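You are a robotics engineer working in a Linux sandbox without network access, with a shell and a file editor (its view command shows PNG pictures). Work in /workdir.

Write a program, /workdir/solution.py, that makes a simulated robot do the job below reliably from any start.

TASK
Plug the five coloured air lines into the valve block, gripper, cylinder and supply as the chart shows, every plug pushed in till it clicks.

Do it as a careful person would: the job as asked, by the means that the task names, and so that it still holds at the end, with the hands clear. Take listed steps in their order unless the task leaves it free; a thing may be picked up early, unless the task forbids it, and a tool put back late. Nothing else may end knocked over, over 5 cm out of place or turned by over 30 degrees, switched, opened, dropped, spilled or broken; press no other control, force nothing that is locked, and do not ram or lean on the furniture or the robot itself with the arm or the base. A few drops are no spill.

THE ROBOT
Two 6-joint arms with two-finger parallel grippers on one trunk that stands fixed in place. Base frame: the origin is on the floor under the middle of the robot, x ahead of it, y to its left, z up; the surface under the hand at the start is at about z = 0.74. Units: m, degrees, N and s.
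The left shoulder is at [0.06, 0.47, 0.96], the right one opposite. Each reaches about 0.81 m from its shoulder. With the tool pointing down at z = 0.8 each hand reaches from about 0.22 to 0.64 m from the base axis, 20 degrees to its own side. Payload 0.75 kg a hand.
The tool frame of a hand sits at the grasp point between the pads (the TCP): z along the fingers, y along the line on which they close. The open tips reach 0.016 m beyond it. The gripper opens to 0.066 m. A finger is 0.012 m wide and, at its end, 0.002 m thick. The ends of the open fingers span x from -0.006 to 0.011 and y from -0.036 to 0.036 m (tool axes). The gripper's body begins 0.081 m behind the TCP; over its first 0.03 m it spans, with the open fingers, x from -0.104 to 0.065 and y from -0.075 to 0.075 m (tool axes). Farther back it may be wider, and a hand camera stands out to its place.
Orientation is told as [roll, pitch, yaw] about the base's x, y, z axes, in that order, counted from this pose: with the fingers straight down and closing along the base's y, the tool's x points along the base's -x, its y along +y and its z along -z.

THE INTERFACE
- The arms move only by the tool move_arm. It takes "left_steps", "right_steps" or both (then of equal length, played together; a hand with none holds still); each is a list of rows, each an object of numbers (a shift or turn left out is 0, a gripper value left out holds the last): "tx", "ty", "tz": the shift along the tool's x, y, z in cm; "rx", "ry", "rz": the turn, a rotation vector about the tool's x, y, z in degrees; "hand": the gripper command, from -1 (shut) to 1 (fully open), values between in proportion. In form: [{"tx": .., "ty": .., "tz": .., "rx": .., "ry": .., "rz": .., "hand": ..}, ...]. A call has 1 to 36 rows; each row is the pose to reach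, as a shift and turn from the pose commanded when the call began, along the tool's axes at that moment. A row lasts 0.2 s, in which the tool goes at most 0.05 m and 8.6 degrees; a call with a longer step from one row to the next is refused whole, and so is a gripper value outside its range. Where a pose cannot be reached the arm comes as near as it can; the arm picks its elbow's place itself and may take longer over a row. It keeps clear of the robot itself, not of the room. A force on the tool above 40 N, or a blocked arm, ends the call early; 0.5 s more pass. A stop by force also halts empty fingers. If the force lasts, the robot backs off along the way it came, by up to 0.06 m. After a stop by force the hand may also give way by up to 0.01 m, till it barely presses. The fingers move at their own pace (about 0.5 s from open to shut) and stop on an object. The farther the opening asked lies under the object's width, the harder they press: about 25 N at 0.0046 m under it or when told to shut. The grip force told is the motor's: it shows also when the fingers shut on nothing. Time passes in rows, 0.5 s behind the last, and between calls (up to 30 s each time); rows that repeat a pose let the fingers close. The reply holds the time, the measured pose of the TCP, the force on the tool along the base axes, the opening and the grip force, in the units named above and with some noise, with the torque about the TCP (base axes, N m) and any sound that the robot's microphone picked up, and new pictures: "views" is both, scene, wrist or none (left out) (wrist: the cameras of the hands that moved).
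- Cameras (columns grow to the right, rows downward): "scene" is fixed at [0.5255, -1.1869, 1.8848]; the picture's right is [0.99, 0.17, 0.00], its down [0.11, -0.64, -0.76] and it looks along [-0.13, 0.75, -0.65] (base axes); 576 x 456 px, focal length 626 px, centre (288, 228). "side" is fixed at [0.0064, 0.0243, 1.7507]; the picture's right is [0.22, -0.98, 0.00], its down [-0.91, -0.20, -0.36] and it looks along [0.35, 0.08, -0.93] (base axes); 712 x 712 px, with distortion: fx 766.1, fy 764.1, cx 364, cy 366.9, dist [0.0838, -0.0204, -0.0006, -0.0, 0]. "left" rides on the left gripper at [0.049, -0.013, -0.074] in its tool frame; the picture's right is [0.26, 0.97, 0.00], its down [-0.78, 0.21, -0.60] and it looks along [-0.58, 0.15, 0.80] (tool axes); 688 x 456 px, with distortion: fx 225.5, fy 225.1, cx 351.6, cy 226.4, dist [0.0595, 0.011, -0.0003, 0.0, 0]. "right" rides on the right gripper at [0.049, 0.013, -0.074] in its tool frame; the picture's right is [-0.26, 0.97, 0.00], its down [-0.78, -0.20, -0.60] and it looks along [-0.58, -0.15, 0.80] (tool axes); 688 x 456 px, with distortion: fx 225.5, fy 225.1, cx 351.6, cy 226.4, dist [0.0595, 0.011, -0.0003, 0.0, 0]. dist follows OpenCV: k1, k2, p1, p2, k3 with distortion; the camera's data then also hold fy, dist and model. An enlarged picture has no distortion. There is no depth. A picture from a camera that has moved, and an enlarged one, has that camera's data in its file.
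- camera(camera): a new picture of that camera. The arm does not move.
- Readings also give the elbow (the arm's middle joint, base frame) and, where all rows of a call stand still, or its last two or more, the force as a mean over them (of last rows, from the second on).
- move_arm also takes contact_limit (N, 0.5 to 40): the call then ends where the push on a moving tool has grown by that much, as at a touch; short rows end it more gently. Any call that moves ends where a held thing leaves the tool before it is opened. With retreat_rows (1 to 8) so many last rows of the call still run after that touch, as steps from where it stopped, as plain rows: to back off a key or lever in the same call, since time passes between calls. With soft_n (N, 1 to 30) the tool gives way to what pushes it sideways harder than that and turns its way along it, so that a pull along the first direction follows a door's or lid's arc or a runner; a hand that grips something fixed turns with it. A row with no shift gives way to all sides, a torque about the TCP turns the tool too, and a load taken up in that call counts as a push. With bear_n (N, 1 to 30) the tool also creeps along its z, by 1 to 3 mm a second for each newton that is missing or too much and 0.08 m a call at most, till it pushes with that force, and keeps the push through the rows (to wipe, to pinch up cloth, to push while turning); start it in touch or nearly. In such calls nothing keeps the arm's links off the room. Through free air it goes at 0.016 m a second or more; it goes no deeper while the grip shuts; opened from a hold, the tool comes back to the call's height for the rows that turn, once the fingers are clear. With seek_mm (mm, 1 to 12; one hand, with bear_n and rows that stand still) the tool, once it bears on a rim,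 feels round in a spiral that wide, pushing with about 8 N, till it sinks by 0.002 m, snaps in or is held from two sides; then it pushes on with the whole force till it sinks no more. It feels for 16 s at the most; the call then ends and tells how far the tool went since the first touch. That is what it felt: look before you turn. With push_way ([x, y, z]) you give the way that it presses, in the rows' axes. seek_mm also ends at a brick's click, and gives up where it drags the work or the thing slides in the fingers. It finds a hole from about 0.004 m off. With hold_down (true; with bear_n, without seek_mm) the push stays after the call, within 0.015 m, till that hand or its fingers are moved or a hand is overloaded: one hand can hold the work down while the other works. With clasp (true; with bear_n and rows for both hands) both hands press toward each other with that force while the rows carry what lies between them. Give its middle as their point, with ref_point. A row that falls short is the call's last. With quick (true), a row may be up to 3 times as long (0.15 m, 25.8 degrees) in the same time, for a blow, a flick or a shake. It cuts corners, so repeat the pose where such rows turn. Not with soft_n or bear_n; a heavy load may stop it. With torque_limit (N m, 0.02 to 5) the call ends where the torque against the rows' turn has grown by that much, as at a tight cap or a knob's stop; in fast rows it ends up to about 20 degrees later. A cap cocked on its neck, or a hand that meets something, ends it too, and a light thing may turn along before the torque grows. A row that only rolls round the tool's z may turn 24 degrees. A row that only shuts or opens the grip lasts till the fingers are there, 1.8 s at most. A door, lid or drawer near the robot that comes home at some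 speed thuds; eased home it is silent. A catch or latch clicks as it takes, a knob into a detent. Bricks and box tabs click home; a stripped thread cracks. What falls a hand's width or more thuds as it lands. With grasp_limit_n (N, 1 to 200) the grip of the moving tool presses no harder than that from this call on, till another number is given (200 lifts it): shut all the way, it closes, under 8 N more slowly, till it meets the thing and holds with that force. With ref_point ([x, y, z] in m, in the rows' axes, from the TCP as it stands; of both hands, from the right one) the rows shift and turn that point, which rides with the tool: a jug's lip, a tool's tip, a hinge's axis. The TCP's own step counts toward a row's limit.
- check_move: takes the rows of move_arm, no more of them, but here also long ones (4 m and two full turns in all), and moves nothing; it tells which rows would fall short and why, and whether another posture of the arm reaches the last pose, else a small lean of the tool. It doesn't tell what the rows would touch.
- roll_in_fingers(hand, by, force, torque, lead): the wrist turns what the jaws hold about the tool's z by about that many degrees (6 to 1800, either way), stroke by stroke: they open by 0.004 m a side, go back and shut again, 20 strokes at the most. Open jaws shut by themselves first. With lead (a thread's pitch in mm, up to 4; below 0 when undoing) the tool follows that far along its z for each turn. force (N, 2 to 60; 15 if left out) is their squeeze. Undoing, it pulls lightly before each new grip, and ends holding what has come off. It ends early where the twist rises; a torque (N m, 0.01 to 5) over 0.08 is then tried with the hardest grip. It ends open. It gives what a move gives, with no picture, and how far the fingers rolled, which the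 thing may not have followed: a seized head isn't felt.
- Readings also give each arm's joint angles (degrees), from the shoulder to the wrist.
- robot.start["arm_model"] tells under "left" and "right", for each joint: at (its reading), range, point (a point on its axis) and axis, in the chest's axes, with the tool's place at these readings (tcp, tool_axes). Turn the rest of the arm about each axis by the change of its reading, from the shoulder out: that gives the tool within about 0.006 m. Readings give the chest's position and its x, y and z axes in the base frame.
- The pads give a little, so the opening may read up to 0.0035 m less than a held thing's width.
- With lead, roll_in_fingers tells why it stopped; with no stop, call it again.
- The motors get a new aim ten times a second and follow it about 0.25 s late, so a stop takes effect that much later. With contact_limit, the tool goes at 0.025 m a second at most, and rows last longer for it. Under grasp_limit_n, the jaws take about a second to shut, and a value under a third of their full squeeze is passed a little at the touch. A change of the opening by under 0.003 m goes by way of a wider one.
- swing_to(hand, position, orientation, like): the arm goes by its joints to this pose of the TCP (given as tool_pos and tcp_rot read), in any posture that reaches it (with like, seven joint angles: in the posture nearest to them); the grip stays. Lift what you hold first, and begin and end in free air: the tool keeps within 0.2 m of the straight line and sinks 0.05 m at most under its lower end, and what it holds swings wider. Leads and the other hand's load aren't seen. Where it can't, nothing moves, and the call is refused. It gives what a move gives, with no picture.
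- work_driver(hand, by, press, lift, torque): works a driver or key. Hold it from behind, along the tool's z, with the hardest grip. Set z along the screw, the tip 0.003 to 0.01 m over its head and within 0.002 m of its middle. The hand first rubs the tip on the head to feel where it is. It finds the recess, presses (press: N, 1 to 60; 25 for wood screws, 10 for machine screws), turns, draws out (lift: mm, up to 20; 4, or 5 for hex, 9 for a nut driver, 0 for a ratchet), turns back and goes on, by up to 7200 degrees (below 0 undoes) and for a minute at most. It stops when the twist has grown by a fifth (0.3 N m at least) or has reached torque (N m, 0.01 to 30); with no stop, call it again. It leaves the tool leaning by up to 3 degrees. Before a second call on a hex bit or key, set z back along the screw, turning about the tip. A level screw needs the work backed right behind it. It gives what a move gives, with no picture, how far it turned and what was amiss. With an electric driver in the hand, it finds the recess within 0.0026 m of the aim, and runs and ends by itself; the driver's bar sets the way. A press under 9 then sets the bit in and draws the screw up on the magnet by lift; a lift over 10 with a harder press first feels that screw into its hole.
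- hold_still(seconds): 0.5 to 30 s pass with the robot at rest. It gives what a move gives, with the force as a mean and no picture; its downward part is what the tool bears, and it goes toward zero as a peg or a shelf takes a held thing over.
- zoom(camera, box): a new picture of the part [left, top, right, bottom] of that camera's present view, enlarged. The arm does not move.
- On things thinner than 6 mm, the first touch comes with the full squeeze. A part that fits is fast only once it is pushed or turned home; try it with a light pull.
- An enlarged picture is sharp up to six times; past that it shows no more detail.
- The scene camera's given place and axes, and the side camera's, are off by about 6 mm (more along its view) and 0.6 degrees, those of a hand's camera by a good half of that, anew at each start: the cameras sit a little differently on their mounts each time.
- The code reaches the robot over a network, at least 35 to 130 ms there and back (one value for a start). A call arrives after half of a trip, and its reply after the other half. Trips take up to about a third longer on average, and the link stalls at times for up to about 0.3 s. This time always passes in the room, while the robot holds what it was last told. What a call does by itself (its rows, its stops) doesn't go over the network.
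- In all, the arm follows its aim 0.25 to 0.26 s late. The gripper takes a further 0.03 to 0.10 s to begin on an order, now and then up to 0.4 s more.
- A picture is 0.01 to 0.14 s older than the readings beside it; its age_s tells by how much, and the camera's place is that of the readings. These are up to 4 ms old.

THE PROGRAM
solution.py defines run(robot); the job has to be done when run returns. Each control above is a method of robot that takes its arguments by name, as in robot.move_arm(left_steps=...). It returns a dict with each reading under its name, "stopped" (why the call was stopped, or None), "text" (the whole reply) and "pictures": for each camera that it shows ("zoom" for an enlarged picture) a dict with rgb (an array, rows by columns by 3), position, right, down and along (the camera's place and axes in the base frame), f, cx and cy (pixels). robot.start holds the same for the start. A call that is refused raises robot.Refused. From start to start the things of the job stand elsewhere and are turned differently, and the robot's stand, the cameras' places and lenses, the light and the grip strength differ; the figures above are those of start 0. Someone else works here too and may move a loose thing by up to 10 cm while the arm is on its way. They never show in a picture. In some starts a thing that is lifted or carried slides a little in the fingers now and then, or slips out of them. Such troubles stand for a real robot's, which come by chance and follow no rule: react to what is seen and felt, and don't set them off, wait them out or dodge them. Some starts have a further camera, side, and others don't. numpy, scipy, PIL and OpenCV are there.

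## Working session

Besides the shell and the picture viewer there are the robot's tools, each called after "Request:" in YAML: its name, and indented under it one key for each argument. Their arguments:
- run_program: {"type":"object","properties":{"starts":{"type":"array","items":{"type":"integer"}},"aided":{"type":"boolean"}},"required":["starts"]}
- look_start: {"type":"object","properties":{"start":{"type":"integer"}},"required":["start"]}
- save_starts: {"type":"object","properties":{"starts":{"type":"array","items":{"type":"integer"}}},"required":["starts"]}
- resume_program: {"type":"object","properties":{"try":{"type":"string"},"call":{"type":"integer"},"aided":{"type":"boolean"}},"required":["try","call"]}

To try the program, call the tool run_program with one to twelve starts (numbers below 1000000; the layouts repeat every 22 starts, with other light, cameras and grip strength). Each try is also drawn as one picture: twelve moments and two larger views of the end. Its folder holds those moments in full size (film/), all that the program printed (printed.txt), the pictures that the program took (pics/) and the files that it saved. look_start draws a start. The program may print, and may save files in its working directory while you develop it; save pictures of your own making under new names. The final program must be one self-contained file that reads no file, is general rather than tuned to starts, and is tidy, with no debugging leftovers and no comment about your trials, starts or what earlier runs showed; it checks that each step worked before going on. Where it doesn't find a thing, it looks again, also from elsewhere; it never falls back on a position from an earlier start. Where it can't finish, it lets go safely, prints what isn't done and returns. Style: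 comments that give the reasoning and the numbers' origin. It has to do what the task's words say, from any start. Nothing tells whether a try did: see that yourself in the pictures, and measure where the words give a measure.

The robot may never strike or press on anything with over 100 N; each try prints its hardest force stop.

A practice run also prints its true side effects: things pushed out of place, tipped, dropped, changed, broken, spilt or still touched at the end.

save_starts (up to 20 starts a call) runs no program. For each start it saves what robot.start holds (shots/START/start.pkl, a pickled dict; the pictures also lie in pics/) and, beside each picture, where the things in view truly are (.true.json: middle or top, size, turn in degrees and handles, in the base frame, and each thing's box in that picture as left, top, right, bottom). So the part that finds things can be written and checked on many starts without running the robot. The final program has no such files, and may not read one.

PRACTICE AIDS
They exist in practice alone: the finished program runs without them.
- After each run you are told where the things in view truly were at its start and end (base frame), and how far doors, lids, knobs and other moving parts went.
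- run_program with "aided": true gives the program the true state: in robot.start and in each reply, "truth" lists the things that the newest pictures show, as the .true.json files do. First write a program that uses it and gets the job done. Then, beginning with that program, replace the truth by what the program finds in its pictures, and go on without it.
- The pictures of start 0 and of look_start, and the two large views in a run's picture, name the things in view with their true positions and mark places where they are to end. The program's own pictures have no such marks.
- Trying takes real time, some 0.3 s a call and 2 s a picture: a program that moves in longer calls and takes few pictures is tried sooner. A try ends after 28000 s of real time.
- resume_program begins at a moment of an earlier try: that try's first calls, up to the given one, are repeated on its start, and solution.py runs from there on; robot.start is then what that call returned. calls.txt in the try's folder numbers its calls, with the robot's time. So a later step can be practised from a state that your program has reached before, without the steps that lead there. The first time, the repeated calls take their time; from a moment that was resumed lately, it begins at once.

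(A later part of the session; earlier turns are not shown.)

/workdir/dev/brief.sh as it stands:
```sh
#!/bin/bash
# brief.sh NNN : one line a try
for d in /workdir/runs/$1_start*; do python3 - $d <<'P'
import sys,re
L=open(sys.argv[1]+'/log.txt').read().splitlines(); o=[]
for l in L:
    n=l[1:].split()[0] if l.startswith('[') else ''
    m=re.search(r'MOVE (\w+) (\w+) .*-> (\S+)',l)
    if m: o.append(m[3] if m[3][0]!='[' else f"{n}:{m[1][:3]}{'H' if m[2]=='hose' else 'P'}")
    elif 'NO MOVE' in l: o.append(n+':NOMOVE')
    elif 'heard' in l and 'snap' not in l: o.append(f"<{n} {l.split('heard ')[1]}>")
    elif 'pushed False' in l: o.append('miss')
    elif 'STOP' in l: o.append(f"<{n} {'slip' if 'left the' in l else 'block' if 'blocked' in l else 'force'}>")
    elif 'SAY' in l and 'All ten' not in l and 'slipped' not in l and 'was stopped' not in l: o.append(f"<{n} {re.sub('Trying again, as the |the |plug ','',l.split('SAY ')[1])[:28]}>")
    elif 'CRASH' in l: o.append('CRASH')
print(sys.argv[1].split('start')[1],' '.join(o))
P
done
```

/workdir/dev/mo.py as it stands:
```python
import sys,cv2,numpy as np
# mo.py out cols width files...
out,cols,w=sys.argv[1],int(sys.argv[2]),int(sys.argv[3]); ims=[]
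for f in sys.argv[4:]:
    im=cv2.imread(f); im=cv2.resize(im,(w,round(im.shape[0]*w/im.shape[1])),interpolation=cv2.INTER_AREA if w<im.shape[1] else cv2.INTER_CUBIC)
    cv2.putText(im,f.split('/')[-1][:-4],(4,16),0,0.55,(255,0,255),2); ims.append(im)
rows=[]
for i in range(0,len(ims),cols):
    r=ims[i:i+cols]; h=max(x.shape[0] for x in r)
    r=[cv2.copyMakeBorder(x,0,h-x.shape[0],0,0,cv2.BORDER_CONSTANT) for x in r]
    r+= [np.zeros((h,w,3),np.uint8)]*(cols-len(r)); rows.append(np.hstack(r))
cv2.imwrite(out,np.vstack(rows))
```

Request:
run_program:
  starts: [140,148,138,132,133,134,135,136,137,139,141,143]
  aided: true

```text
start 140: the program ran to its end; ended at 657 s after 484 calls; force stops 0; side effects: none; picture: runs/033_start140/film.png
truly, at the start (base frame, m): red air line middle [0.33, -0.054, 0.743]; red hose plug middle [0.325, 0.183, 0.747], turned -5.0 degrees; red hose plug middle [0.334, -0.291, 0.747], turned -6.0 degrees; blue air line middle [0.37, 0.185, 0.744]; blue hose plug middle [0.395, 0.42, 0.747], turned -16.0 degrees; blue hose plug middle [0.341, -0.051, 0.747], turned -29.0 degrees; yellow air line middle [0.356, 0.05, 0.743]; yellow hose plug middle [0.332, 0.286, 0.747], turned -4.0 degrees; yellow hose plug middle [0.373, -0.186, 0.747], turned -12.0 degrees; black air line middle [0.529, -0.033, 0.743]; black hose plug middle [0.541, 0.204, 0.747], turned -11.0 degrees; black hose plug middle [0.516, -0.27, 0.747], turned -11.0 degrees; green air line middle [0.463, 0.119, 0.743]; green hose plug middle [0.423, 0.352, 0.747], turned 2.0 degrees; green hose plug middle [0.504, -0.115, 0.747], turned 2.0 degrees
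truly, at the end (base frame, m): red air line middle [0.424, -0.147, 0.758]; red hose plug middle [0.539, -0.042, 0.779], turned 72.0 degrees; red hose plug middle [0.539, -0.255, 0.78], turned -148.0 degrees; blue air line middle [0.419, 0.125, 0.76]; blue hose plug middle [0.538, 0.168, 0.78], turned 88.0 degrees; blue hose plug middle [0.539, 0.084, 0.781], turned 30.0 degrees; yellow air line middle [0.437, 0.147, 0.763]; yellow hose plug middle [0.539, 0.29, 0.78], turned 101.0 degrees; yellow hose plug middle [0.539, 0.0, 0.779], turned -93.0 degrees; black air line middle [0.429, -0.173, 0.757]; black hose plug middle [0.539, -0.084, 0.78], turned 81.0 degrees; black hose plug middle [0.538, -0.195, 0.78], turned 100.0 degrees; green air line middle [0.422, 0.111, 0.757]; green hose plug middle [0.539, 0.212, 0.78], turned -69.0 degrees; green hose plug middle [0.539, 0.042, 0.78], turned -91.0 degrees; model forearm middle [0.491, -0.594, 0.922], turned to 120.0 degrees (shut 0.0, open 120.0)
truly, parts that move: model forearm turns from 0 (shut) to 120 (open) degrees: 120 at the start, 120 to 120 on the way, 120 at the end
All ten plugs have clicked in and are seen to be home.

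start 148: the program ran to its end; ended at 685 s after 500 calls; force stops 0; side effects: none; picture: runs/033_start148/film.png
truly, at the start (base frame, m): red air line middle [0.298, -0.028, 0.743]; red hose plug middle [0.317, 0.208, 0.747], turned -10.0 degrees; red hose plug middle [0.28, -0.265, 0.747], turned -10.0 degrees; blue air line middle [0.355, 0.222, 0.743]; blue hose plug middle [0.387, 0.448, 0.747], turned -6.0 degrees; blue hose plug middle [0.226, 0.054, 0.727], turned -162.0 degrees; yellow air line middle [0.331, -0.029, 0.745]; yellow hose plug middle [0.348, 0.205, 0.747], turned -107.0 degrees; yellow hose plug middle [0.334, -0.265, 0.747], turned -8.0 degrees; black air line middle [0.514, 0.117, 0.744]; black hose plug middle [0.52, 0.349, 0.747], turned 1.0 degrees; black hose plug middle [0.497, -0.115, 0.747], turned 3.0 degrees; green air line middle [0.49, 0.206, 0.743]; green hose plug middle [0.474, 0.442, 0.747], turned 0.0 degrees; green hose plug middle [0.524, -0.028, 0.747], turned 7.0 degrees
truly, at the end (base frame, m): red air line middle [0.424, -0.096, 0.762]; red hose plug middle [0.539, 0.008, 0.78], turned -101.0 degrees; red hose plug middle [0.539, -0.205, 0.78], turned 25.0 degrees; blue air line middle [0.422, 0.166, 0.757]; blue hose plug middle [0.539, 0.218, 0.78], turned 66.0 degrees; blue hose plug middle [0.539, 0.134, 0.78], turned -135.0 degrees; yellow air line middle [0.455, 0.18, 0.763]; yellow hose plug middle [0.539, 0.34, 0.78], turned -90.0 degrees; yellow hose plug middle [0.539, 0.05, 0.78], turned -91.0 degrees; black air line middle [0.418, -0.102, 0.757]; black hose plug middle [0.538, -0.034, 0.78], turned 88.0 degrees; black hose plug middle [0.538, -0.145, 0.78], turned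 100.0 degrees; green air line middle [0.422, 0.178, 0.756]; green hose plug middle [0.539, 0.262, 0.78], turned -2.0 degrees; green hose plug middle [0.539, 0.092, 0.78], turned 91.0 degrees; model forearm middle [0.491, -0.544, 0.922], turned to 120.0 degrees (shut 0.0, open 120.0)
truly, parts that move: model forearm turns from 0 (shut) to 120 (open) degrees: 120 at the start, 120 to 120 on the way, 120 at the end
All ten plugs have clicked in and are seen to be home.

start 138: the program ran to its end; ended at 597 s after 446 calls; force stops 0; side effects: none; picture: runs/033_start138/film.png
truly, at the start (base frame, m): red air line middle [0.287, -0.083, 0.743]; red hose plug middle [0.292, 0.154, 0.747], turned -8.0 degrees; red hose plug middle [0.281, -0.32, 0.747], turned -8.0 degrees; blue air line middle [0.311, 0.027, 0.743]; blue hose plug middle [0.325, 0.263, 0.747], turned -10.0 degrees; blue hose plug middle [0.297, -0.21, 0.747], turned -10.0 degrees; yellow air line middle [0.465, 0.089, 0.743]; yellow hose plug middle [0.423, 0.323, 0.747], turned 1.0 degrees; yellow hose plug middle [0.506, -0.144, 0.747], turned 2.0 degrees; black air line middle [0.437, -0.099, 0.743]; black hose plug middle [0.408, 0.136, 0.747], turned -1.0 degrees; black hose plug middle [0.465, -0.335, 0.747], turned -1.0 degrees; green air line middle [0.523, -0.031, 0.743]; green hose plug middle [0.529, 0.206, 0.747], turned -9.0 degrees; green hose plug middle [0.518, -0.269, 0.747], turned -9.0 degrees; model finger middle [0.405, -0.5, 0.769], turned -90.0 degrees
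truly, at the end (base frame, m): red air line middle [0.424, -0.147, 0.76]; red hose plug middle [0.539, -0.042, 0.78], turned -61.0 degrees; red hose plug middle [0.539, -0.255, 0.78], turned -159.0 degrees; blue air line middle [0.418, 0.124, 0.759]; blue hose plug middle [0.539, 0.168, 0.78], turned 59.0 degrees; blue hose plug middle [0.538, 0.084, 0.78], turned -92.0 degrees; yellow air line middle [0.439, 0.143, 0.76]; yellow hose plug middle [0.539, 0.29, 0.78], turned -77.0 degrees; yellow hose plug middle [0.539, -0.001, 0.78], turned -81.0 degrees; black air line middle [0.419, -0.143, 0.757]; black hose plug middle [0.539, -0.084, 0.78], turned 87.0 degrees; black hose plug middle [0.539, -0.195, 0.78], turned 113.0 degrees; green air line middle [0.421, 0.119, 0.757]; green hose plug middle [0.539, 0.212, 0.781], turned 95.0 degrees; green hose plug middle [0.538, 0.041, 0.78], turned -89.0 degrees; model forearm middle [0.491, -0.594, 0.922], turned to 120.0 degrees (shut 0.0, open 120.0)
truly, parts that move: model forearm turns from 0 (shut) to 120 (open) degrees: 120 at the start, 120 to 120 on the way, 120 at the end
All ten plugs have clicked in and are seen to be home.

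start 132: the program ran to its end; ended at 650 s after 497 calls; force stops 1, the hardest at 40 N; side effects: none; picture: runs/033_start132/film.png
truly, at the start (base frame, m): red air line middle [0.243, 0.086, 0.743]; red hose plug middle [0.259, 0.322, 0.747], turned -12.0 degrees; red hose plug middle [0.227, -0.151, 0.747], turned -12.0 degrees; blue air line middle [0.32, 0.214, 0.743]; blue hose plug middle [0.338, 0.45, 0.747], turned -12.0 degrees; blue hose plug middle [0.301, -0.023, 0.747], turned -13.0 degrees; yellow air line middle [0.411, 0.202, 0.743]; yellow hose plug middle [0.373, 0.436, 0.747], turned 4.0 degrees; yellow hose plug middle [0.45, -0.032, 0.747], turned 5.0 degrees; black air line middle [0.441, 0.01, 0.743]; black hose plug middle [0.451, 0.247, 0.747], turned -6.0 degrees; black hose plug middle [0.424, -0.226, 0.747], turned -11.0 degrees; green air line middle [0.468, 0.162, 0.743]; green hose plug middle [0.442, 0.397, 0.747], turned -3.0 degrees; green hose plug middle [0.494, -0.074, 0.747], turned -2.0 degrees; air line chart middle [0.706, 0.021, 0.873], turned -91.0 degrees
truly, at the end (base frame, m): red air line middle [0.373, -0.04, 0.762]; red hose plug middle [0.488, 0.058, 0.779], turned -23.0 degrees; red hose plug middle [0.488, -0.155, 0.781], turned -85.0 degrees; blue air line middle [0.368, 0.233, 0.759]; blue hose plug middle [0.489, 0.268, 0.78], turned 29.0 degrees; blue hose plug middle [0.489, 0.185, 0.779], turned -173.0 degrees; yellow air line middle [0.389, 0.244, 0.755]; yellow hose plug middle [0.489, 0.39, 0.779], turned -21.0 degrees; yellow hose plug middle [0.489, 0.101, 0.779], turned -133.0 degrees; black air line middle [0.367, -0.048, 0.759]; black hose plug middle [0.489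, 0.017, 0.78], turned -95.0 degrees; black hose plug middle [0.488, -0.095, 0.78], turned 77.0 degrees; green air line middle [0.369, 0.225, 0.757]; green hose plug middle [0.489, 0.312, 0.78], turned 63.0 degrees; green hose plug middle [0.489, 0.143, 0.78], turned 128.0 degrees; model forearm middle [0.442, -0.494, 0.922], turned to 120.0 degrees (shut 0.0, open 120.0)
truly, parts that move: model forearm turns from 0 (shut) to 120 (open) degrees: 120 at the start, 120 to 120 on the way, 120 at the end
Trying again, as the fingers did not close on the yellow plug alone.
All ten plugs have clicked in and are seen to be home.

start 133: the program ran to its end; ended at 625 s after 460 calls; force stops 0; side effects: none; picture: runs/033_start133/film.png
truly, at the start (base frame, m): red air line middle [0.251, -0.168, 0.743]; red hose plug middle [0.267, 0.069, 0.747], turned -13.0 degrees; red hose plug middle [0.235, -0.404, 0.747], turned -12.0 degrees; blue air line middle [0.435, 0.01, 0.743]; blue hose plug middle [0.387, 0.242, 0.747], turned 4.0 degrees; blue hose plug middle [0.495, -0.219, 0.747], turned -67.0 degrees; yellow air line middle [0.333, -0.172, 0.743]; yellow hose plug middle [0.341, 0.065, 0.747], turned -11.0 degrees; yellow hose plug middle [0.324, -0.409, 0.747], turned -10.0 degrees; black air line middle [0.475, -0.183, 0.743]; black hose plug middle [0.479, 0.054, 0.747], turned -9.0 degrees; black hose plug middle [0.472, -0.42, 0.747], turned -6.0 degrees; green air line middle [0.383, -0.085, 0.743]; green hose plug middle [0.382, 0.152, 0.747], turned -8.0 degrees; green hose plug middle [0.385, -0.322, 0.747], turned -7.0 degrees; model forearm middle [0.441, -0.694, 0.922], turned to 120.0 degrees (shut 0.0, open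 120.0)
truly, at the end (base frame, m): red air line middle [0.374, -0.245, 0.759]; red hose plug middle [0.489, -0.142, 0.78], turned -97.0 degrees; red hose plug middle [0.488, -0.355, 0.781], turned -76.0 degrees; blue air line middle [0.426, 0.007, 0.761]; blue hose plug middle [0.488, 0.068, 0.78], turned 152.0 degrees; blue hose plug middle [0.488, -0.017, 0.78], turned -87.0 degrees; yellow air line middle [0.392, 0.033, 0.761]; yellow hose plug middle [0.489, 0.19, 0.78], turned -97.0 degrees; yellow hose plug middle [0.489, -0.1, 0.78], turned 115.0 degrees; black air line middle [0.389, -0.285, 0.762]; black hose plug middle [0.489, -0.184, 0.78], turned 90.0 degrees; black hose plug middle [0.488, -0.295, 0.78], turned 90.0 degrees; green air line middle [0.373, 0.009, 0.755]; green hose plug middle [0.489, 0.112, 0.78], turned 63.0 degrees; green hose plug middle [0.489, -0.058, 0.779], turned 151.0 degrees; red thumb nut middle [0.272, 0.44, 0.747], turned -90.0 degrees
truly, parts that move: model forearm turns from 0 (shut) to 120 (open) degrees: 120 at the start, 120 to 120 on the way, 120 at the end
All ten plugs have clicked in and are seen to be home.

start 134: the program ran to its end; ended at 559 s after 409 calls; force stops 0; side effects: none; picture: runs/033_start134/film.png
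truly, at the start (base frame, m): red air line middle [0.318, -0.027, 0.743]; red hose plug middle [0.312, 0.211, 0.747], turned -5.0 degrees; red hose plug middle [0.327, -0.264, 0.747], turned 1.0 degrees; blue air line middle [0.277, 0.036, 0.743]; blue hose plug middle [0.272, 0.273, 0.747], turned -7.0 degrees; blue hose plug middle [0.281, -0.202, 0.747], turned -7.0 degrees; yellow air line middle [0.404, 0.04, 0.744]; yellow hose plug middle [0.456, 0.269, 0.747], turned -6.0 degrees; yellow hose plug middle [0.332, -0.185, 0.747], turned 168.0 degrees; black air line middle [0.379, 0.018, 0.743]; black hose plug middle [0.356, 0.254, 0.747], turned -8.0 degrees; black hose plug middle [0.398, -0.217, 0.747], turned -14.0 degrees; green air line middle [0.409, 0.148, 0.744]; green hose plug middle [0.398, 0.382, 0.747], turned -19.0 degrees; green hose plug middle [0.446, -0.085, 0.747], turned -3.0 degrees; model finger middle [0.355, -0.45, 0.769], turned -90.0 degrees
truly, at the end (base frame, m): red air line middle [0.373, -0.096, 0.76]; red hose plug middle [0.489, 0.008, 0.78], turned -86.0 degrees; red hose plug middle [0.488, -0.205, 0.78], turned -123.0 degrees; blue air line middle [0.369, 0.167, 0.759]; blue hose plug middle [0.489, 0.218, 0.78], turned 62.0 degrees; blue hose plug middle [0.489, 0.134, 0.781], turned -15.0 degrees; yellow air line middle [0.388, 0.195, 0.756]; yellow hose plug middle [0.489, 0.34, 0.78], turned -90.0 degrees; yellow hose plug middle [0.488, 0.051, 0.78], turned -91.0 degrees; black air line middle [0.373, -0.109, 0.757]; black hose plug middle [0.489, -0.034, 0.78], turned 93.0 degrees; black hose plug middle [0.489, -0.145, 0.78], turned 141.0 degrees; green air line middle [0.387, 0.21, 0.759]; green hose plug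 middle [0.489, 0.262, 0.78], turned -53.0 degrees; green hose plug middle [0.489, 0.092, 0.78], turned -65.0 degrees; model forearm middle [0.441, -0.544, 0.922], turned to 120.0 degrees (shut 0.0, open 120.0)
truly, parts that move: model forearm turns from 0 (shut) to 120 (open) degrees: 120 at the start, 120 to 120 on the way, 120 at the end
All ten plugs have clicked in and are seen to be home.

start 135: the program ran to its end; ended at 611 s after 430 calls; force stops 0; side effects: none; picture: runs/033_start135/film.png
truly, at the start (base frame, m): red air line middle [0.278, -0.1, 0.743]; red hose plug middle [0.279, 0.137, 0.747], turned -9.0 degrees; red hose plug middle [0.277, -0.337, 0.747], turned -9.0 degrees; blue air line middle [0.339, -0.076, 0.743]; blue hose plug middle [0.339, 0.162, 0.747], turned -8.0 degrees; blue hose plug middle [0.338, -0.313, 0.747], turned -8.0 degrees; yellow air line middle [0.45, 0.044, 0.744]; yellow hose plug middle [0.406, 0.277, 0.747], turned 0.0 degrees; yellow hose plug middle [0.509, -0.186, 0.747], turned -69.0 degrees; black air line middle [0.445, -0.115, 0.743]; black hose plug middle [0.495, 0.111, 0.747], turned -9.0 degrees; black hose plug middle [0.402, -0.343, 0.747], turned -15.0 degrees; green air line middle [0.487, -0.146, 0.744]; green hose plug middle [0.45, 0.069, 0.747], turned -54.0 degrees; green hose plug middle [0.487, -0.377, 0.747], turned 3.0 degrees; finger tip middle [0.387, 0.415, 0.749], turned -100.0 degrees
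truly, at the end (base frame, m): red air line middle [0.424, -0.244, 0.758]; red hose plug middle [0.539, -0.142, 0.78], turned -83.0 degrees; red hose plug middle [0.539, -0.355, 0.78], turned -124.0 degrees; blue air line middle [0.418, 0.013, 0.759]; blue hose plug middle [0.539, 0.068, 0.78], turned -73.0 degrees; blue hose plug middle [0.539, -0.016, 0.78], turned -93.0 degrees; yellow air line middle [0.456, 0.015, 0.764]; yellow hose plug middle [0.539, 0.19, 0.779], turned -87.0 degrees; yellow hose plug middle [0.539, -0.1, 0.78], turned 171.0 degrees; black air line middle [0.434, -0.201, 0.759]; black hose plug middle [0.538, -0.184, 0.781], turned 98.0 degrees; black hose plug middle [0.539, -0.295, 0.78], turned -137.0 degrees; green air line middle [0.445, -0.021, 0.758]; green hose plug middle [0.539, 0.112, 0.78], turned -88.0 degrees; green hose plug middle [0.539, -0.058, 0.779], turned -123.0 degrees; red thumb nut middle [0.322, 0.44, 0.747], turned -90.0 degrees
All ten plugs have clicked in and are seen to be home.

start 136: the program ran to its end; ended at 635 s after 438 calls; force stops 0; side effects: none; picture: runs/033_start136/film.png
truly, at the start (base frame, m): red air line middle [0.304, -0.003, 0.743]; red hose plug middle [0.298, 0.234, 0.747], turned -7.0 degrees; red hose plug middle [0.31, -0.24, 0.747], turned -7.0 degrees; blue air line middle [0.345, 0.033, 0.743]; blue hose plug middle [0.347, 0.27, 0.747], turned -8.0 degrees; blue hose plug middle [0.342, -0.205, 0.747], turned -9.0 degrees; yellow air line middle [0.502, 0.141, 0.743]; yellow hose plug middle [0.523, 0.378, 0.747], turned -14.0 degrees; yellow hose plug middle [0.48, -0.095, 0.747], turned -13.0 degrees; black air line middle [0.504, -0.09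, 0.743]; black hose plug middle [0.521, 0.146, 0.747], turned -12.0 degrees; black hose plug middle [0.486, -0.327, 0.747], turned -12.0 degrees; green air line middle [0.451, 0.048, 0.743]; green hose plug middle [0.468, 0.284, 0.747], turned -12.0 degrees; green hose plug middle [0.435, -0.189, 0.747], turned -12.0 degrees; model finger middle [0.405, -0.5, 0.769], turned -90.0 degrees
truly, at the end (base frame, m): red air line middle [0.424, -0.146, 0.758]; red hose plug middle [0.538, -0.042, 0.78], turned 93.0 degrees; red hose plug middle [0.539, -0.255, 0.779], turned 175.0 degrees; blue air line middle [0.418, 0.126, 0.759]; blue hose plug middle [0.539, 0.168, 0.78], turned -36.0 degrees; blue hose plug middle [0.539, 0.084, 0.78], turned -104.0 degrees; yellow air line middle [0.44, 0.149, 0.757]; yellow hose plug middle [0.539, 0.29, 0.78], turned 87.0 degrees; yellow hose plug middle [0.539, 0.0, 0.78], turned -89.0 degrees; black air line middle [0.441, -0.189, 0.756]; black hose plug middle [0.539, -0.084, 0.779], turned 56.0 degrees; black hose plug middle [0.539, -0.195, 0.78], turned 96.0 degrees; green air line middle [0.453, 0.112, 0.757]; green hose plug middle [0.539, 0.212, 0.78], turned -30.0 degrees; green hose plug middle [0.539, 0.041, 0.78], turned -88.0 degrees; model forearm middle [0.492, -0.594, 0.922], turned to 120.0 degrees (shut 0.0, open 120.0)
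truly, parts that move: model forearm turns from 0 (shut) to 120 (open) degrees: 120 at the start, 120 to 120 on the way, 120 at the end
All ten plugs have clicked in and are seen to be home.

start 137: the program ran to its end; ended at 660 s after 462 calls; force stops 0; side effects: none; picture: runs/033_start137/film.png
truly, at the start (base frame, m): red air line middle [0.262, 0.027, 0.743]; red hose plug middle [0.266, 0.264, 0.747], turned -10.0 degrees; red hose plug middle [0.258, -0.21, 0.747], turned -9.0 degrees; blue air line middle [0.301, 0.176, 0.743]; blue hose plug middle [0.299, 0.413, 0.747], turned -7.0 degrees; blue hose plug middle [0.303, -0.062, 0.747], turned -8.0 degrees; yellow air line middle [0.442, 0.013, 0.743]; yellow hose plug middle [0.434, 0.25, 0.747], turned -7.0 degrees; yellow hose plug middle [0.448, -0.224, 0.747], turned -6.0 degrees; black air line middle [0.359, 0.038, 0.743]; black hose plug middle [0.366, 0.275, 0.747], turned -12.0 degrees; black hose plug middle [0.361, -0.199, 0.747], turned -7.0 degrees; green air line middle [0.375, 0.121, 0.743]; green hose plug middle [0.333, 0.354, 0.747], turned 2.0 degrees; green hose plug middle [0.418, -0.112, 0.747], turned 4.0 degrees; snap-on finger middle [0.407, 0.566, 0.764], turned -96.0 degrees
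truly, at the end (base frame, m): red air line middle [0.375, -0.093, 0.758]; red hose plug middle [0.489, 0.009, 0.78], turned -97.0 degrees; red hose plug middle [0.489, -0.205, 0.78], turned 135.0 degrees; blue air line middle [0.368, 0.177, 0.759]; blue hose plug middle [0.489, 0.219, 0.78], turned 55.0 degrees; blue hose plug middle [0.489, 0.134, 0.78], turned -156.0 degrees; yellow air line middle [0.389, 0.193, 0.757]; yellow hose plug middle [0.489, 0.34, 0.78], turned -49.0 degrees; yellow hose plug middle [0.489, 0.05, 0.78], turned -105.0 degrees; black air line middle [0.367, -0.096, 0.76]; black hose plug middle [0.489, -0.034, 0.78], turned -89.0 degrees; black hose plug middle [0.489, -0.145, 0.78], turned -89.0 degrees; green air line middle [0.373, 0.161, 0.757]; green hose plug middle [0.489, 0.262, 0.78], turned 51.0 degrees; green hose plug middle [0.489, 0.092, 0.78], turned -126.0 degrees; model forearm middle [0.442, -0.544, 0.922], turned to 120.0 degrees (shut 0.0, open 120.0)
truly, parts that move: model forearm turns from 0 (shut) to 120 (open) degrees: 120 at the start, 120 to 120 on the way, 120 at the end
All ten plugs have clicked in and are seen to be home.

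start 139: the program ran to its end; ended at 639 s after 472 calls; force stops 0; side effects: none; picture: runs/033_start139/film.png
truly, at the start (base frame, m): red air line middle [0.279, -0.186, 0.744]; red hose plug middle [0.318, 0.047, 0.747], turned -18.0 degrees; red hose plug middle [0.248, -0.421, 0.747], turned -12.0 degrees; blue air line middle [0.281, -0.12, 0.743]; blue hose plug middle [0.29, 0.11, 0.747], turned -25.0 degrees; blue hose plug middle [0.298, -0.354, 0.747], turned -10.0 degrees; yellow air line middle [0.325, -0.018, 0.743]; yellow hose plug middle [0.334, 0.219, 0.747], turned -11.0 degrees; yellow hose plug middle [0.315, -0.255, 0.747], turned -10.0 degrees; black air line middle [0.463, -0.096, 0.743]; black hose plug middle [0.466, 0.141, 0.747], turned -5.0 degrees; black hose plug middle [0.459, -0.334, 0.747], turned -5.0 degrees; green air line middle [0.413, 0.038, 0.743]; green hose plug middle [0.399, 0.275, 0.747], turned 2.0 degrees; green hose plug middle [0.391, -0.196, 0.747], turned -19.0 degrees; air line chart middle [0.69, -0.018, 0.873], turned -86.0 degrees
truly, at the end (base frame, m): red air line middle [0.374, -0.247, 0.757]; red hose plug middle [0.489, -0.142, 0.779], turned -64.0 degrees; red hose plug middle [0.488, -0.355, 0.78], turned -117.0 degrees; blue air line middle [0.369, 0.011, 0.758]; blue hose plug middle [0.489, 0.068, 0.78], turned 55.0 degrees; blue hose plug middle [0.489, -0.017, 0.78], turned -76.0 degrees; yellow air line middle [0.389, 0.045, 0.758]; yellow hose plug middle [0.489, 0.19, 0.78], turned 47.0 degrees; yellow hose plug middle [0.489, -0.1, 0.779], turned -131.0 degrees; black air line middle [0.39, -0.284, 0.758]; black hose plug middle [0.489, -0.184, 0.78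], turned -79.0 degrees; black hose plug middle [0.489, -0.295, 0.78], turned 91.0 degrees; green air line middle [0.417, -0.007, 0.759]; green hose plug middle [0.489, 0.112, 0.78], turned -90.0 degrees; green hose plug middle [0.489, -0.058, 0.779], turned 151.0 degrees; red thumb nut middle [0.272, 0.44, 0.747], turned -90.0 degrees
All ten plugs have clicked in and are seen to be home.

start 141: the program ran to its end; ended at 583 s after 425 calls; force stops 0; side effects: none; picture: runs/033_start141/film.png
truly, at the start (base frame, m): red air line middle [0.255, 0.043, 0.743]; red hose plug middle [0.263, 0.28, 0.747], turned -11.0 degrees; red hose plug middle [0.245, -0.194, 0.747], turned -11.0 degrees; blue air line middle [0.404, 0.199, 0.743]; blue hose plug middle [0.377, 0.434, 0.747], turned -4.0 degrees; blue hose plug middle [0.443, -0.035, 0.747], turned 0.0 degrees; yellow air line middle [0.46, 0.04, 0.743]; yellow hose plug middle [0.477, 0.277, 0.747], turned -12.0 degrees; yellow hose plug middle [0.442, -0.196, 0.747], turned -12.0 degrees; black air line middle [0.384, 0.055, 0.744]; black hose plug middle [0.441, 0.277, 0.747], turned -2.0 degrees; black hose plug middle [0.358, -0.167, 0.747], turned -3.0 degrees; green air line middle [0.386, 0.072, 0.743]; green hose plug middle [0.367, 0.308, 0.747], turned -6.0 degrees; green hose plug middle [0.409, -0.163, 0.747], turned -9.0 degrees; snap-on finger middle [0.407, 0.616, 0.764], turned -96.0 degrees
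truly, at the end (base frame, m): red air line middle [0.374, -0.045, 0.761]; red hose plug middle [0.489, 0.059, 0.78], turned 103.0 degrees; red hose plug middle [0.489, -0.155, 0.78], turned -92.0 degrees; blue air line middle [0.385, 0.208, 0.762]; blue hose plug middle [0.488, 0.269, 0.779], turned -89.0 degrees; blue hose plug middle [0.489, 0.183, 0.78], turned 92.0 degrees; yellow air line middle [0.39, 0.236, 0.759]; yellow hose plug middle [0.489, 0.39, 0.78], turned 90.0 degrees; yellow hose plug middle [0.488, 0.1, 0.78], turned 30.0 degrees; black air line middle [0.369, -0.049, 0.757]; black hose plug middle [0.489, 0.017, 0.78], turned -80.0 degrees; black hose plug middle [0.489, -0.095, 0.78], turned 119.0 degrees; green air line middle [0.372, 0.211, 0.758]; green hose plug middle [0.489, 0.312, 0.78], turned 111.0 degrees; green hose plug middle [0.488, 0.142, 0.78], turned -86.0 degrees; model forearm middle [0.442, -0.494, 0.922], turned to 120.0 degrees (shut 0.0, open 120.0)
truly, parts that move: model forearm turns from 0 (shut) to 120 (open) degrees: 120 at the start, 120 to 120 on the way, 120 at the end
All ten plugs have clicked in and are seen to be home.

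start 143: the program ran to its end; ended at 605 s after 460 calls; force stops 0; side effects: none; picture: runs/033_start143/film.png
truly, at the start (base frame, m): red air line middle [0.295, -0.105, 0.743]; red hose plug middle [0.299, 0.133, 0.747], turned -10.0 degrees; red hose plug middle [0.291, -0.342, 0.747], turned -9.0 degrees; blue air line middle [0.401, 0.162, 0.743]; blue hose plug middle [0.457, 0.392, 0.747], turned -22.0 degrees; blue hose plug middle [0.345, -0.069, 0.747], turned -24.0 degrees; yellow air line middle [0.5, -0.031, 0.744]; yellow hose plug middle [0.474, 0.2, 0.747], turned -69.0 degrees; yellow hose plug middle [0.496, -0.264, 0.747], turned 4.0 degrees; black air line middle [0.471, 0.068, 0.746]; black hose plug middle [0.428, 0.301, 0.751], turned -174.0 degrees; black hose plug middle [0.542, -0.159, 0.747], turned 17.0 degrees; green air line middle [0.479, 0.047, 0.743]; green hose plug middle [0.509, 0.279, 0.747], turned -11.0 degrees; green hose plug middle [0.46, -0.187, 0.747], turned -4.0 degrees
truly, at the end (base frame, m): red air line middle [0.424, -0.147, 0.757]; red hose plug middle [0.539, -0.043, 0.779], turned 54.0 degrees; red hose plug middle [0.539, -0.255, 0.78], turned 174.0 degrees; blue air line middle [0.448, 0.173, 0.761]; blue hose plug middle [0.539, 0.169, 0.78], turned 84.0 degrees; blue hose plug middle [0.539, 0.084, 0.779], turned -91.0 degrees; yellow air line middle [0.458, 0.122, 0.762]; yellow hose plug middle [0.539, 0.29, 0.78], turned -88.0 degrees; yellow hose plug middle [0.539, 0.0, 0.78], turned -94.0 degrees; black air line middle [0.44, -0.187, 0.758]; black hose plug middle [0.538, -0.084, 0.78], turned -51.0 degrees; black hose plug middle [0.539, -0.195, 0.78], turned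 90.0 degrees; green air line middle [0.481, 0.08, 0.755]; green hose plug middle [0.539, 0.211, 0.78], turned 91.0 degrees; green hose plug middle [0.539, 0.041, 0.78], turned -87.0 degrees; model forearm middle [0.491, -0.594, 0.922], turned to 120.0 degrees (shut 0.0, open 120.0)
truly, parts that move: model forearm turns from 0 (shut) to 120 (open) degrees: 120 at the start, 120 to 120 on the way, 120 at the end
All ten plugs have clicked in and are seen to be home.
```

```bash
cd /workdir; dev/brief.sh 033; cd dev; python3 mo.py ../v/a.png 3 620 $(for d in ../runs/033_start*; do ls $d/dbg/*_scene.jpg | tail -1; done); ls ../runs/033_start143/film
```

```text
132 50:greP OPEN B CLOSE A 203:yelP AIR <233 force> <234 fingers did not close on yel> AIR miss P PUSH 341:blaH D C PULL
133 OPEN B P AIR 170:bluP 191:blaP CLOSE A PUSH 309:blaH D PULL C
134 AIR P B OPEN CLOSE A PUSH 267:blaH D PULL C
135 44:blaP P AIR B OPEN CLOSE A PULL C 319:blaH PUSH D
136 44:blaP OPEN B CLOSE 158:bluP A AIR P PUSH 302:blaH D PULL C
137 44:yelP AIR P OPEN 155:greP B CLOSE A PULL C 328:blaH PUSH 382:blaH D
138 P AIR 106:greP OPEN B CLOSE 223:bluP A PUSH D PULL C
139 44:blaP B OPEN AIR P CLOSE A PUSH 304:blaH D PULL 394:redH C
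140 44:blaP 65:greP OPEN B AIR P A CLOSE PUSH 299:blaH D PULL C
141 44:yelP AIR P A CLOSE OPEN B PUSH 283:blaH D PULL C
143 OPEN B CLOSE A P 199:yelH AIR PUSH 290:blaH D PULL C
148 44:bluH 69:blaH B OPEN A CLOSE P AIR PUSH 316:blaH 341:blaH D PULL C
00_0s.png
01_26s.png
02_62s.png
03_89s.png
04_112s.png
05_143s.png
06_202s.png
07_250s.png
08_317s.png
09_392s.png
10_541s.png
11_605s.png
```

View /workdir/v/a.png

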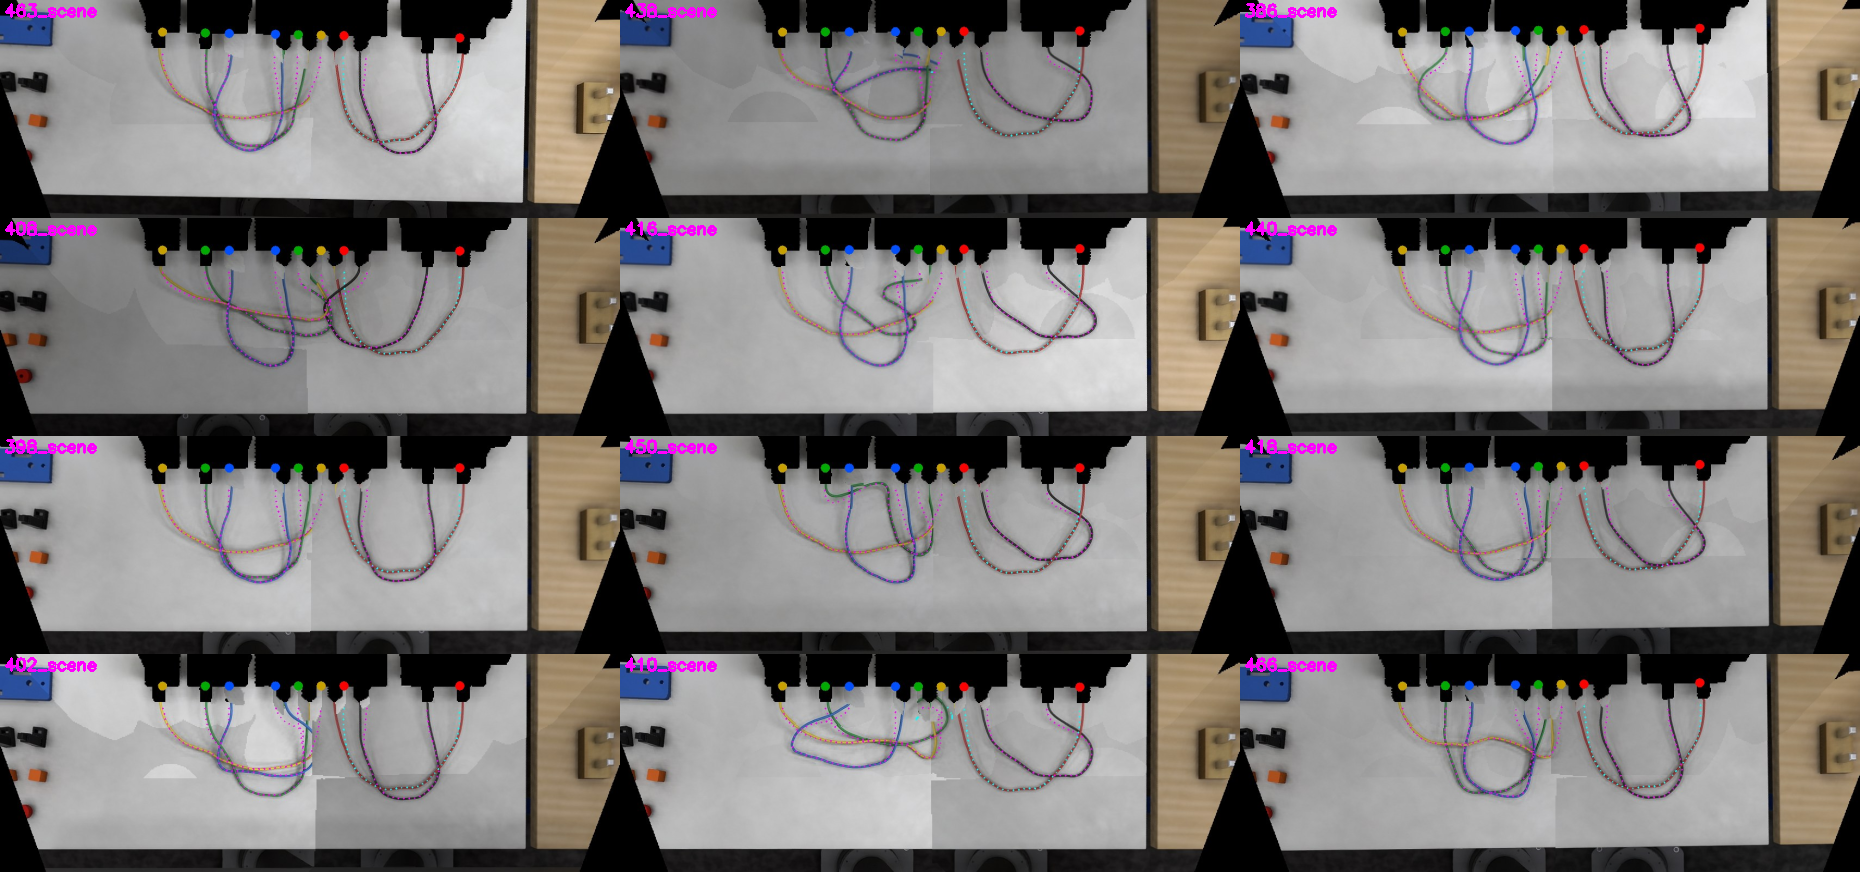

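View /workdir/runs/033_start143/film.png

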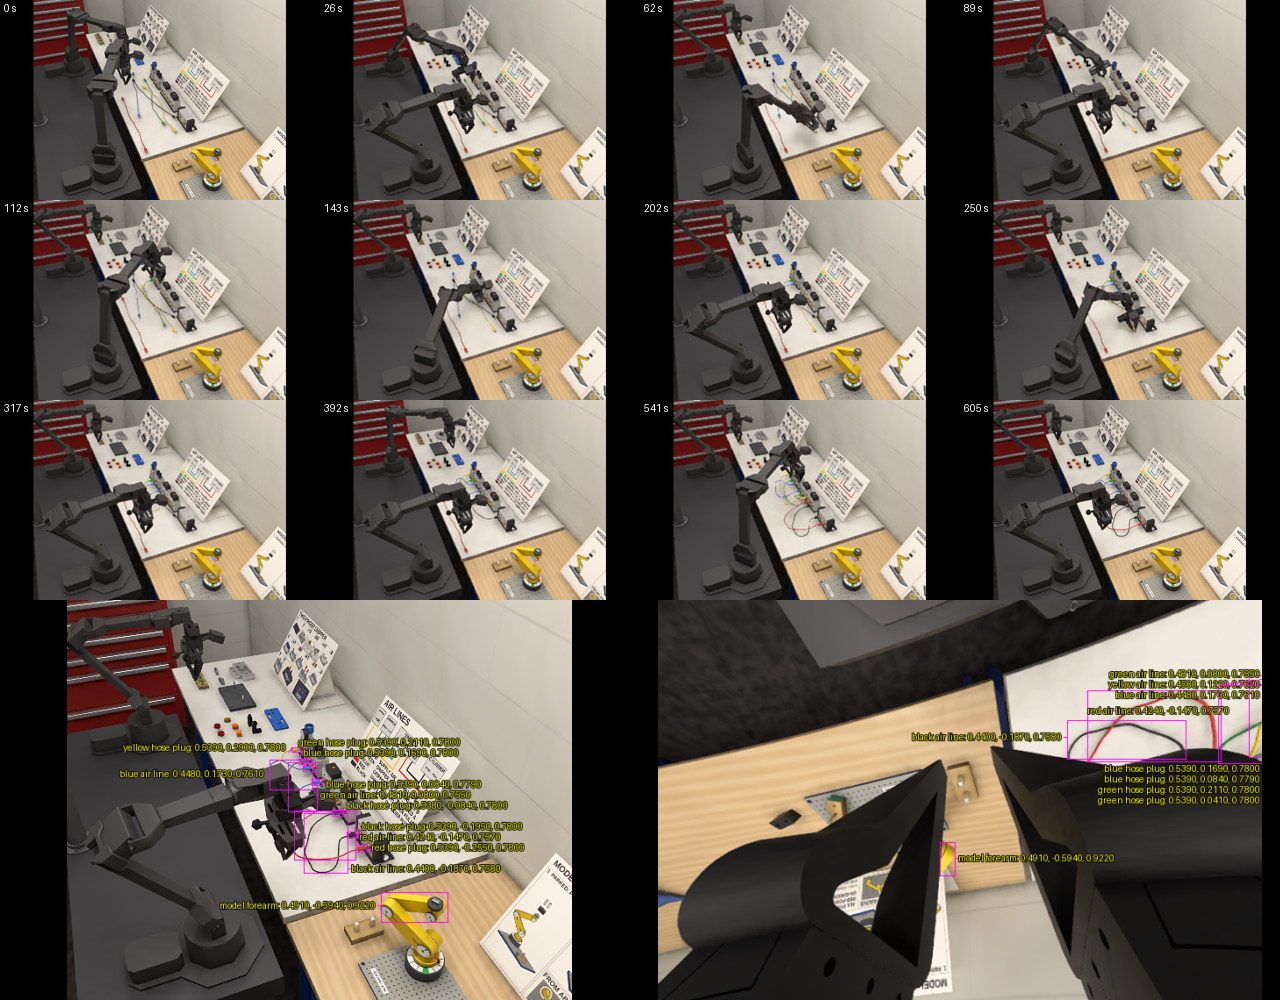

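```bash
cd /workdir/dev; grep -h " scene " ../runs/033_start135/log.txt | cut -c1-100 | tail -7; grep -h " scene " ../runs/033_start137/log.txt | cut -c1-100 | tail -7; python3 mo.py ../v/a.png 3 620 $(ls ../runs/033_start135/dbg/*_scene.jpg | tail -6) $(ls ../runs/033_start137/dbg/*_scene.jpg | tail -7 | head -6)
```

```text
[225   324] scene [218, 220, 223, 225] yel:SS430 gre:SS435 blu:SL430 red:LL430 bla:LL430
[259   371] scene [252, 254, 257, 259] yel:SS430 gre:SS435 blu:SS435 red:LL430 bla:LL430
[289   413] scene [282, 284, 287, 289] yel:SS430 gre:SS435 blu:SS435 red:SL430 bla:LL430
[319   455] scene [312, 314, 317, 319] yel:SS430 gre:SS435 blu:SS435 red:SS430 bla:LL425
[345   494] scene [338, 340, 343, 345] yel:SS430 gre:SS435 blu:SS435 red:SS430 bla:LL435
[374   535] scene [367, 369, 372, 374] yel:SS430 gre:SS435 blu:SS435 red:SS430 bla:SL435
[408   582] scene [401, 403, 406, 408] yel:SS430 gre:SS425 blu:SS435 red:SS430 bla:SS430
[266   396] scene [259, 261, 264, 266] yel:SS425 gre:SS425 blu:SS430 red:LL430 bla:LL430
[294   434] scene [287, 289, 292, 294] yel:SS425 gre:SS425 blu:SS430 red:SL430 bla:LL430
[328   478] scene [321, 323, 326, 328] yel:SS425 gre:SS425 blu:SS430 red:SS430 bla:LL435
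[352   512] scene [345, 347, 350, 352] yel:SS425 gre:SS430 blu:SS430 red:SS430 bla:LL430
[382   553] scene [375, 377, 380, 382] yel:SS425 gre:SS425 blu:SS430 red:SS430 bla:SL425
[407   589] scene [400, 402, 405, 407] yel:SS425 gre:SS425 blu:SS430 red:SS430 bla:SL425
[440   631] scene [433, 435, 438, 440] yel:SS425 gre:SS430 blu:SS430 red:SS430 bla:SS430
```

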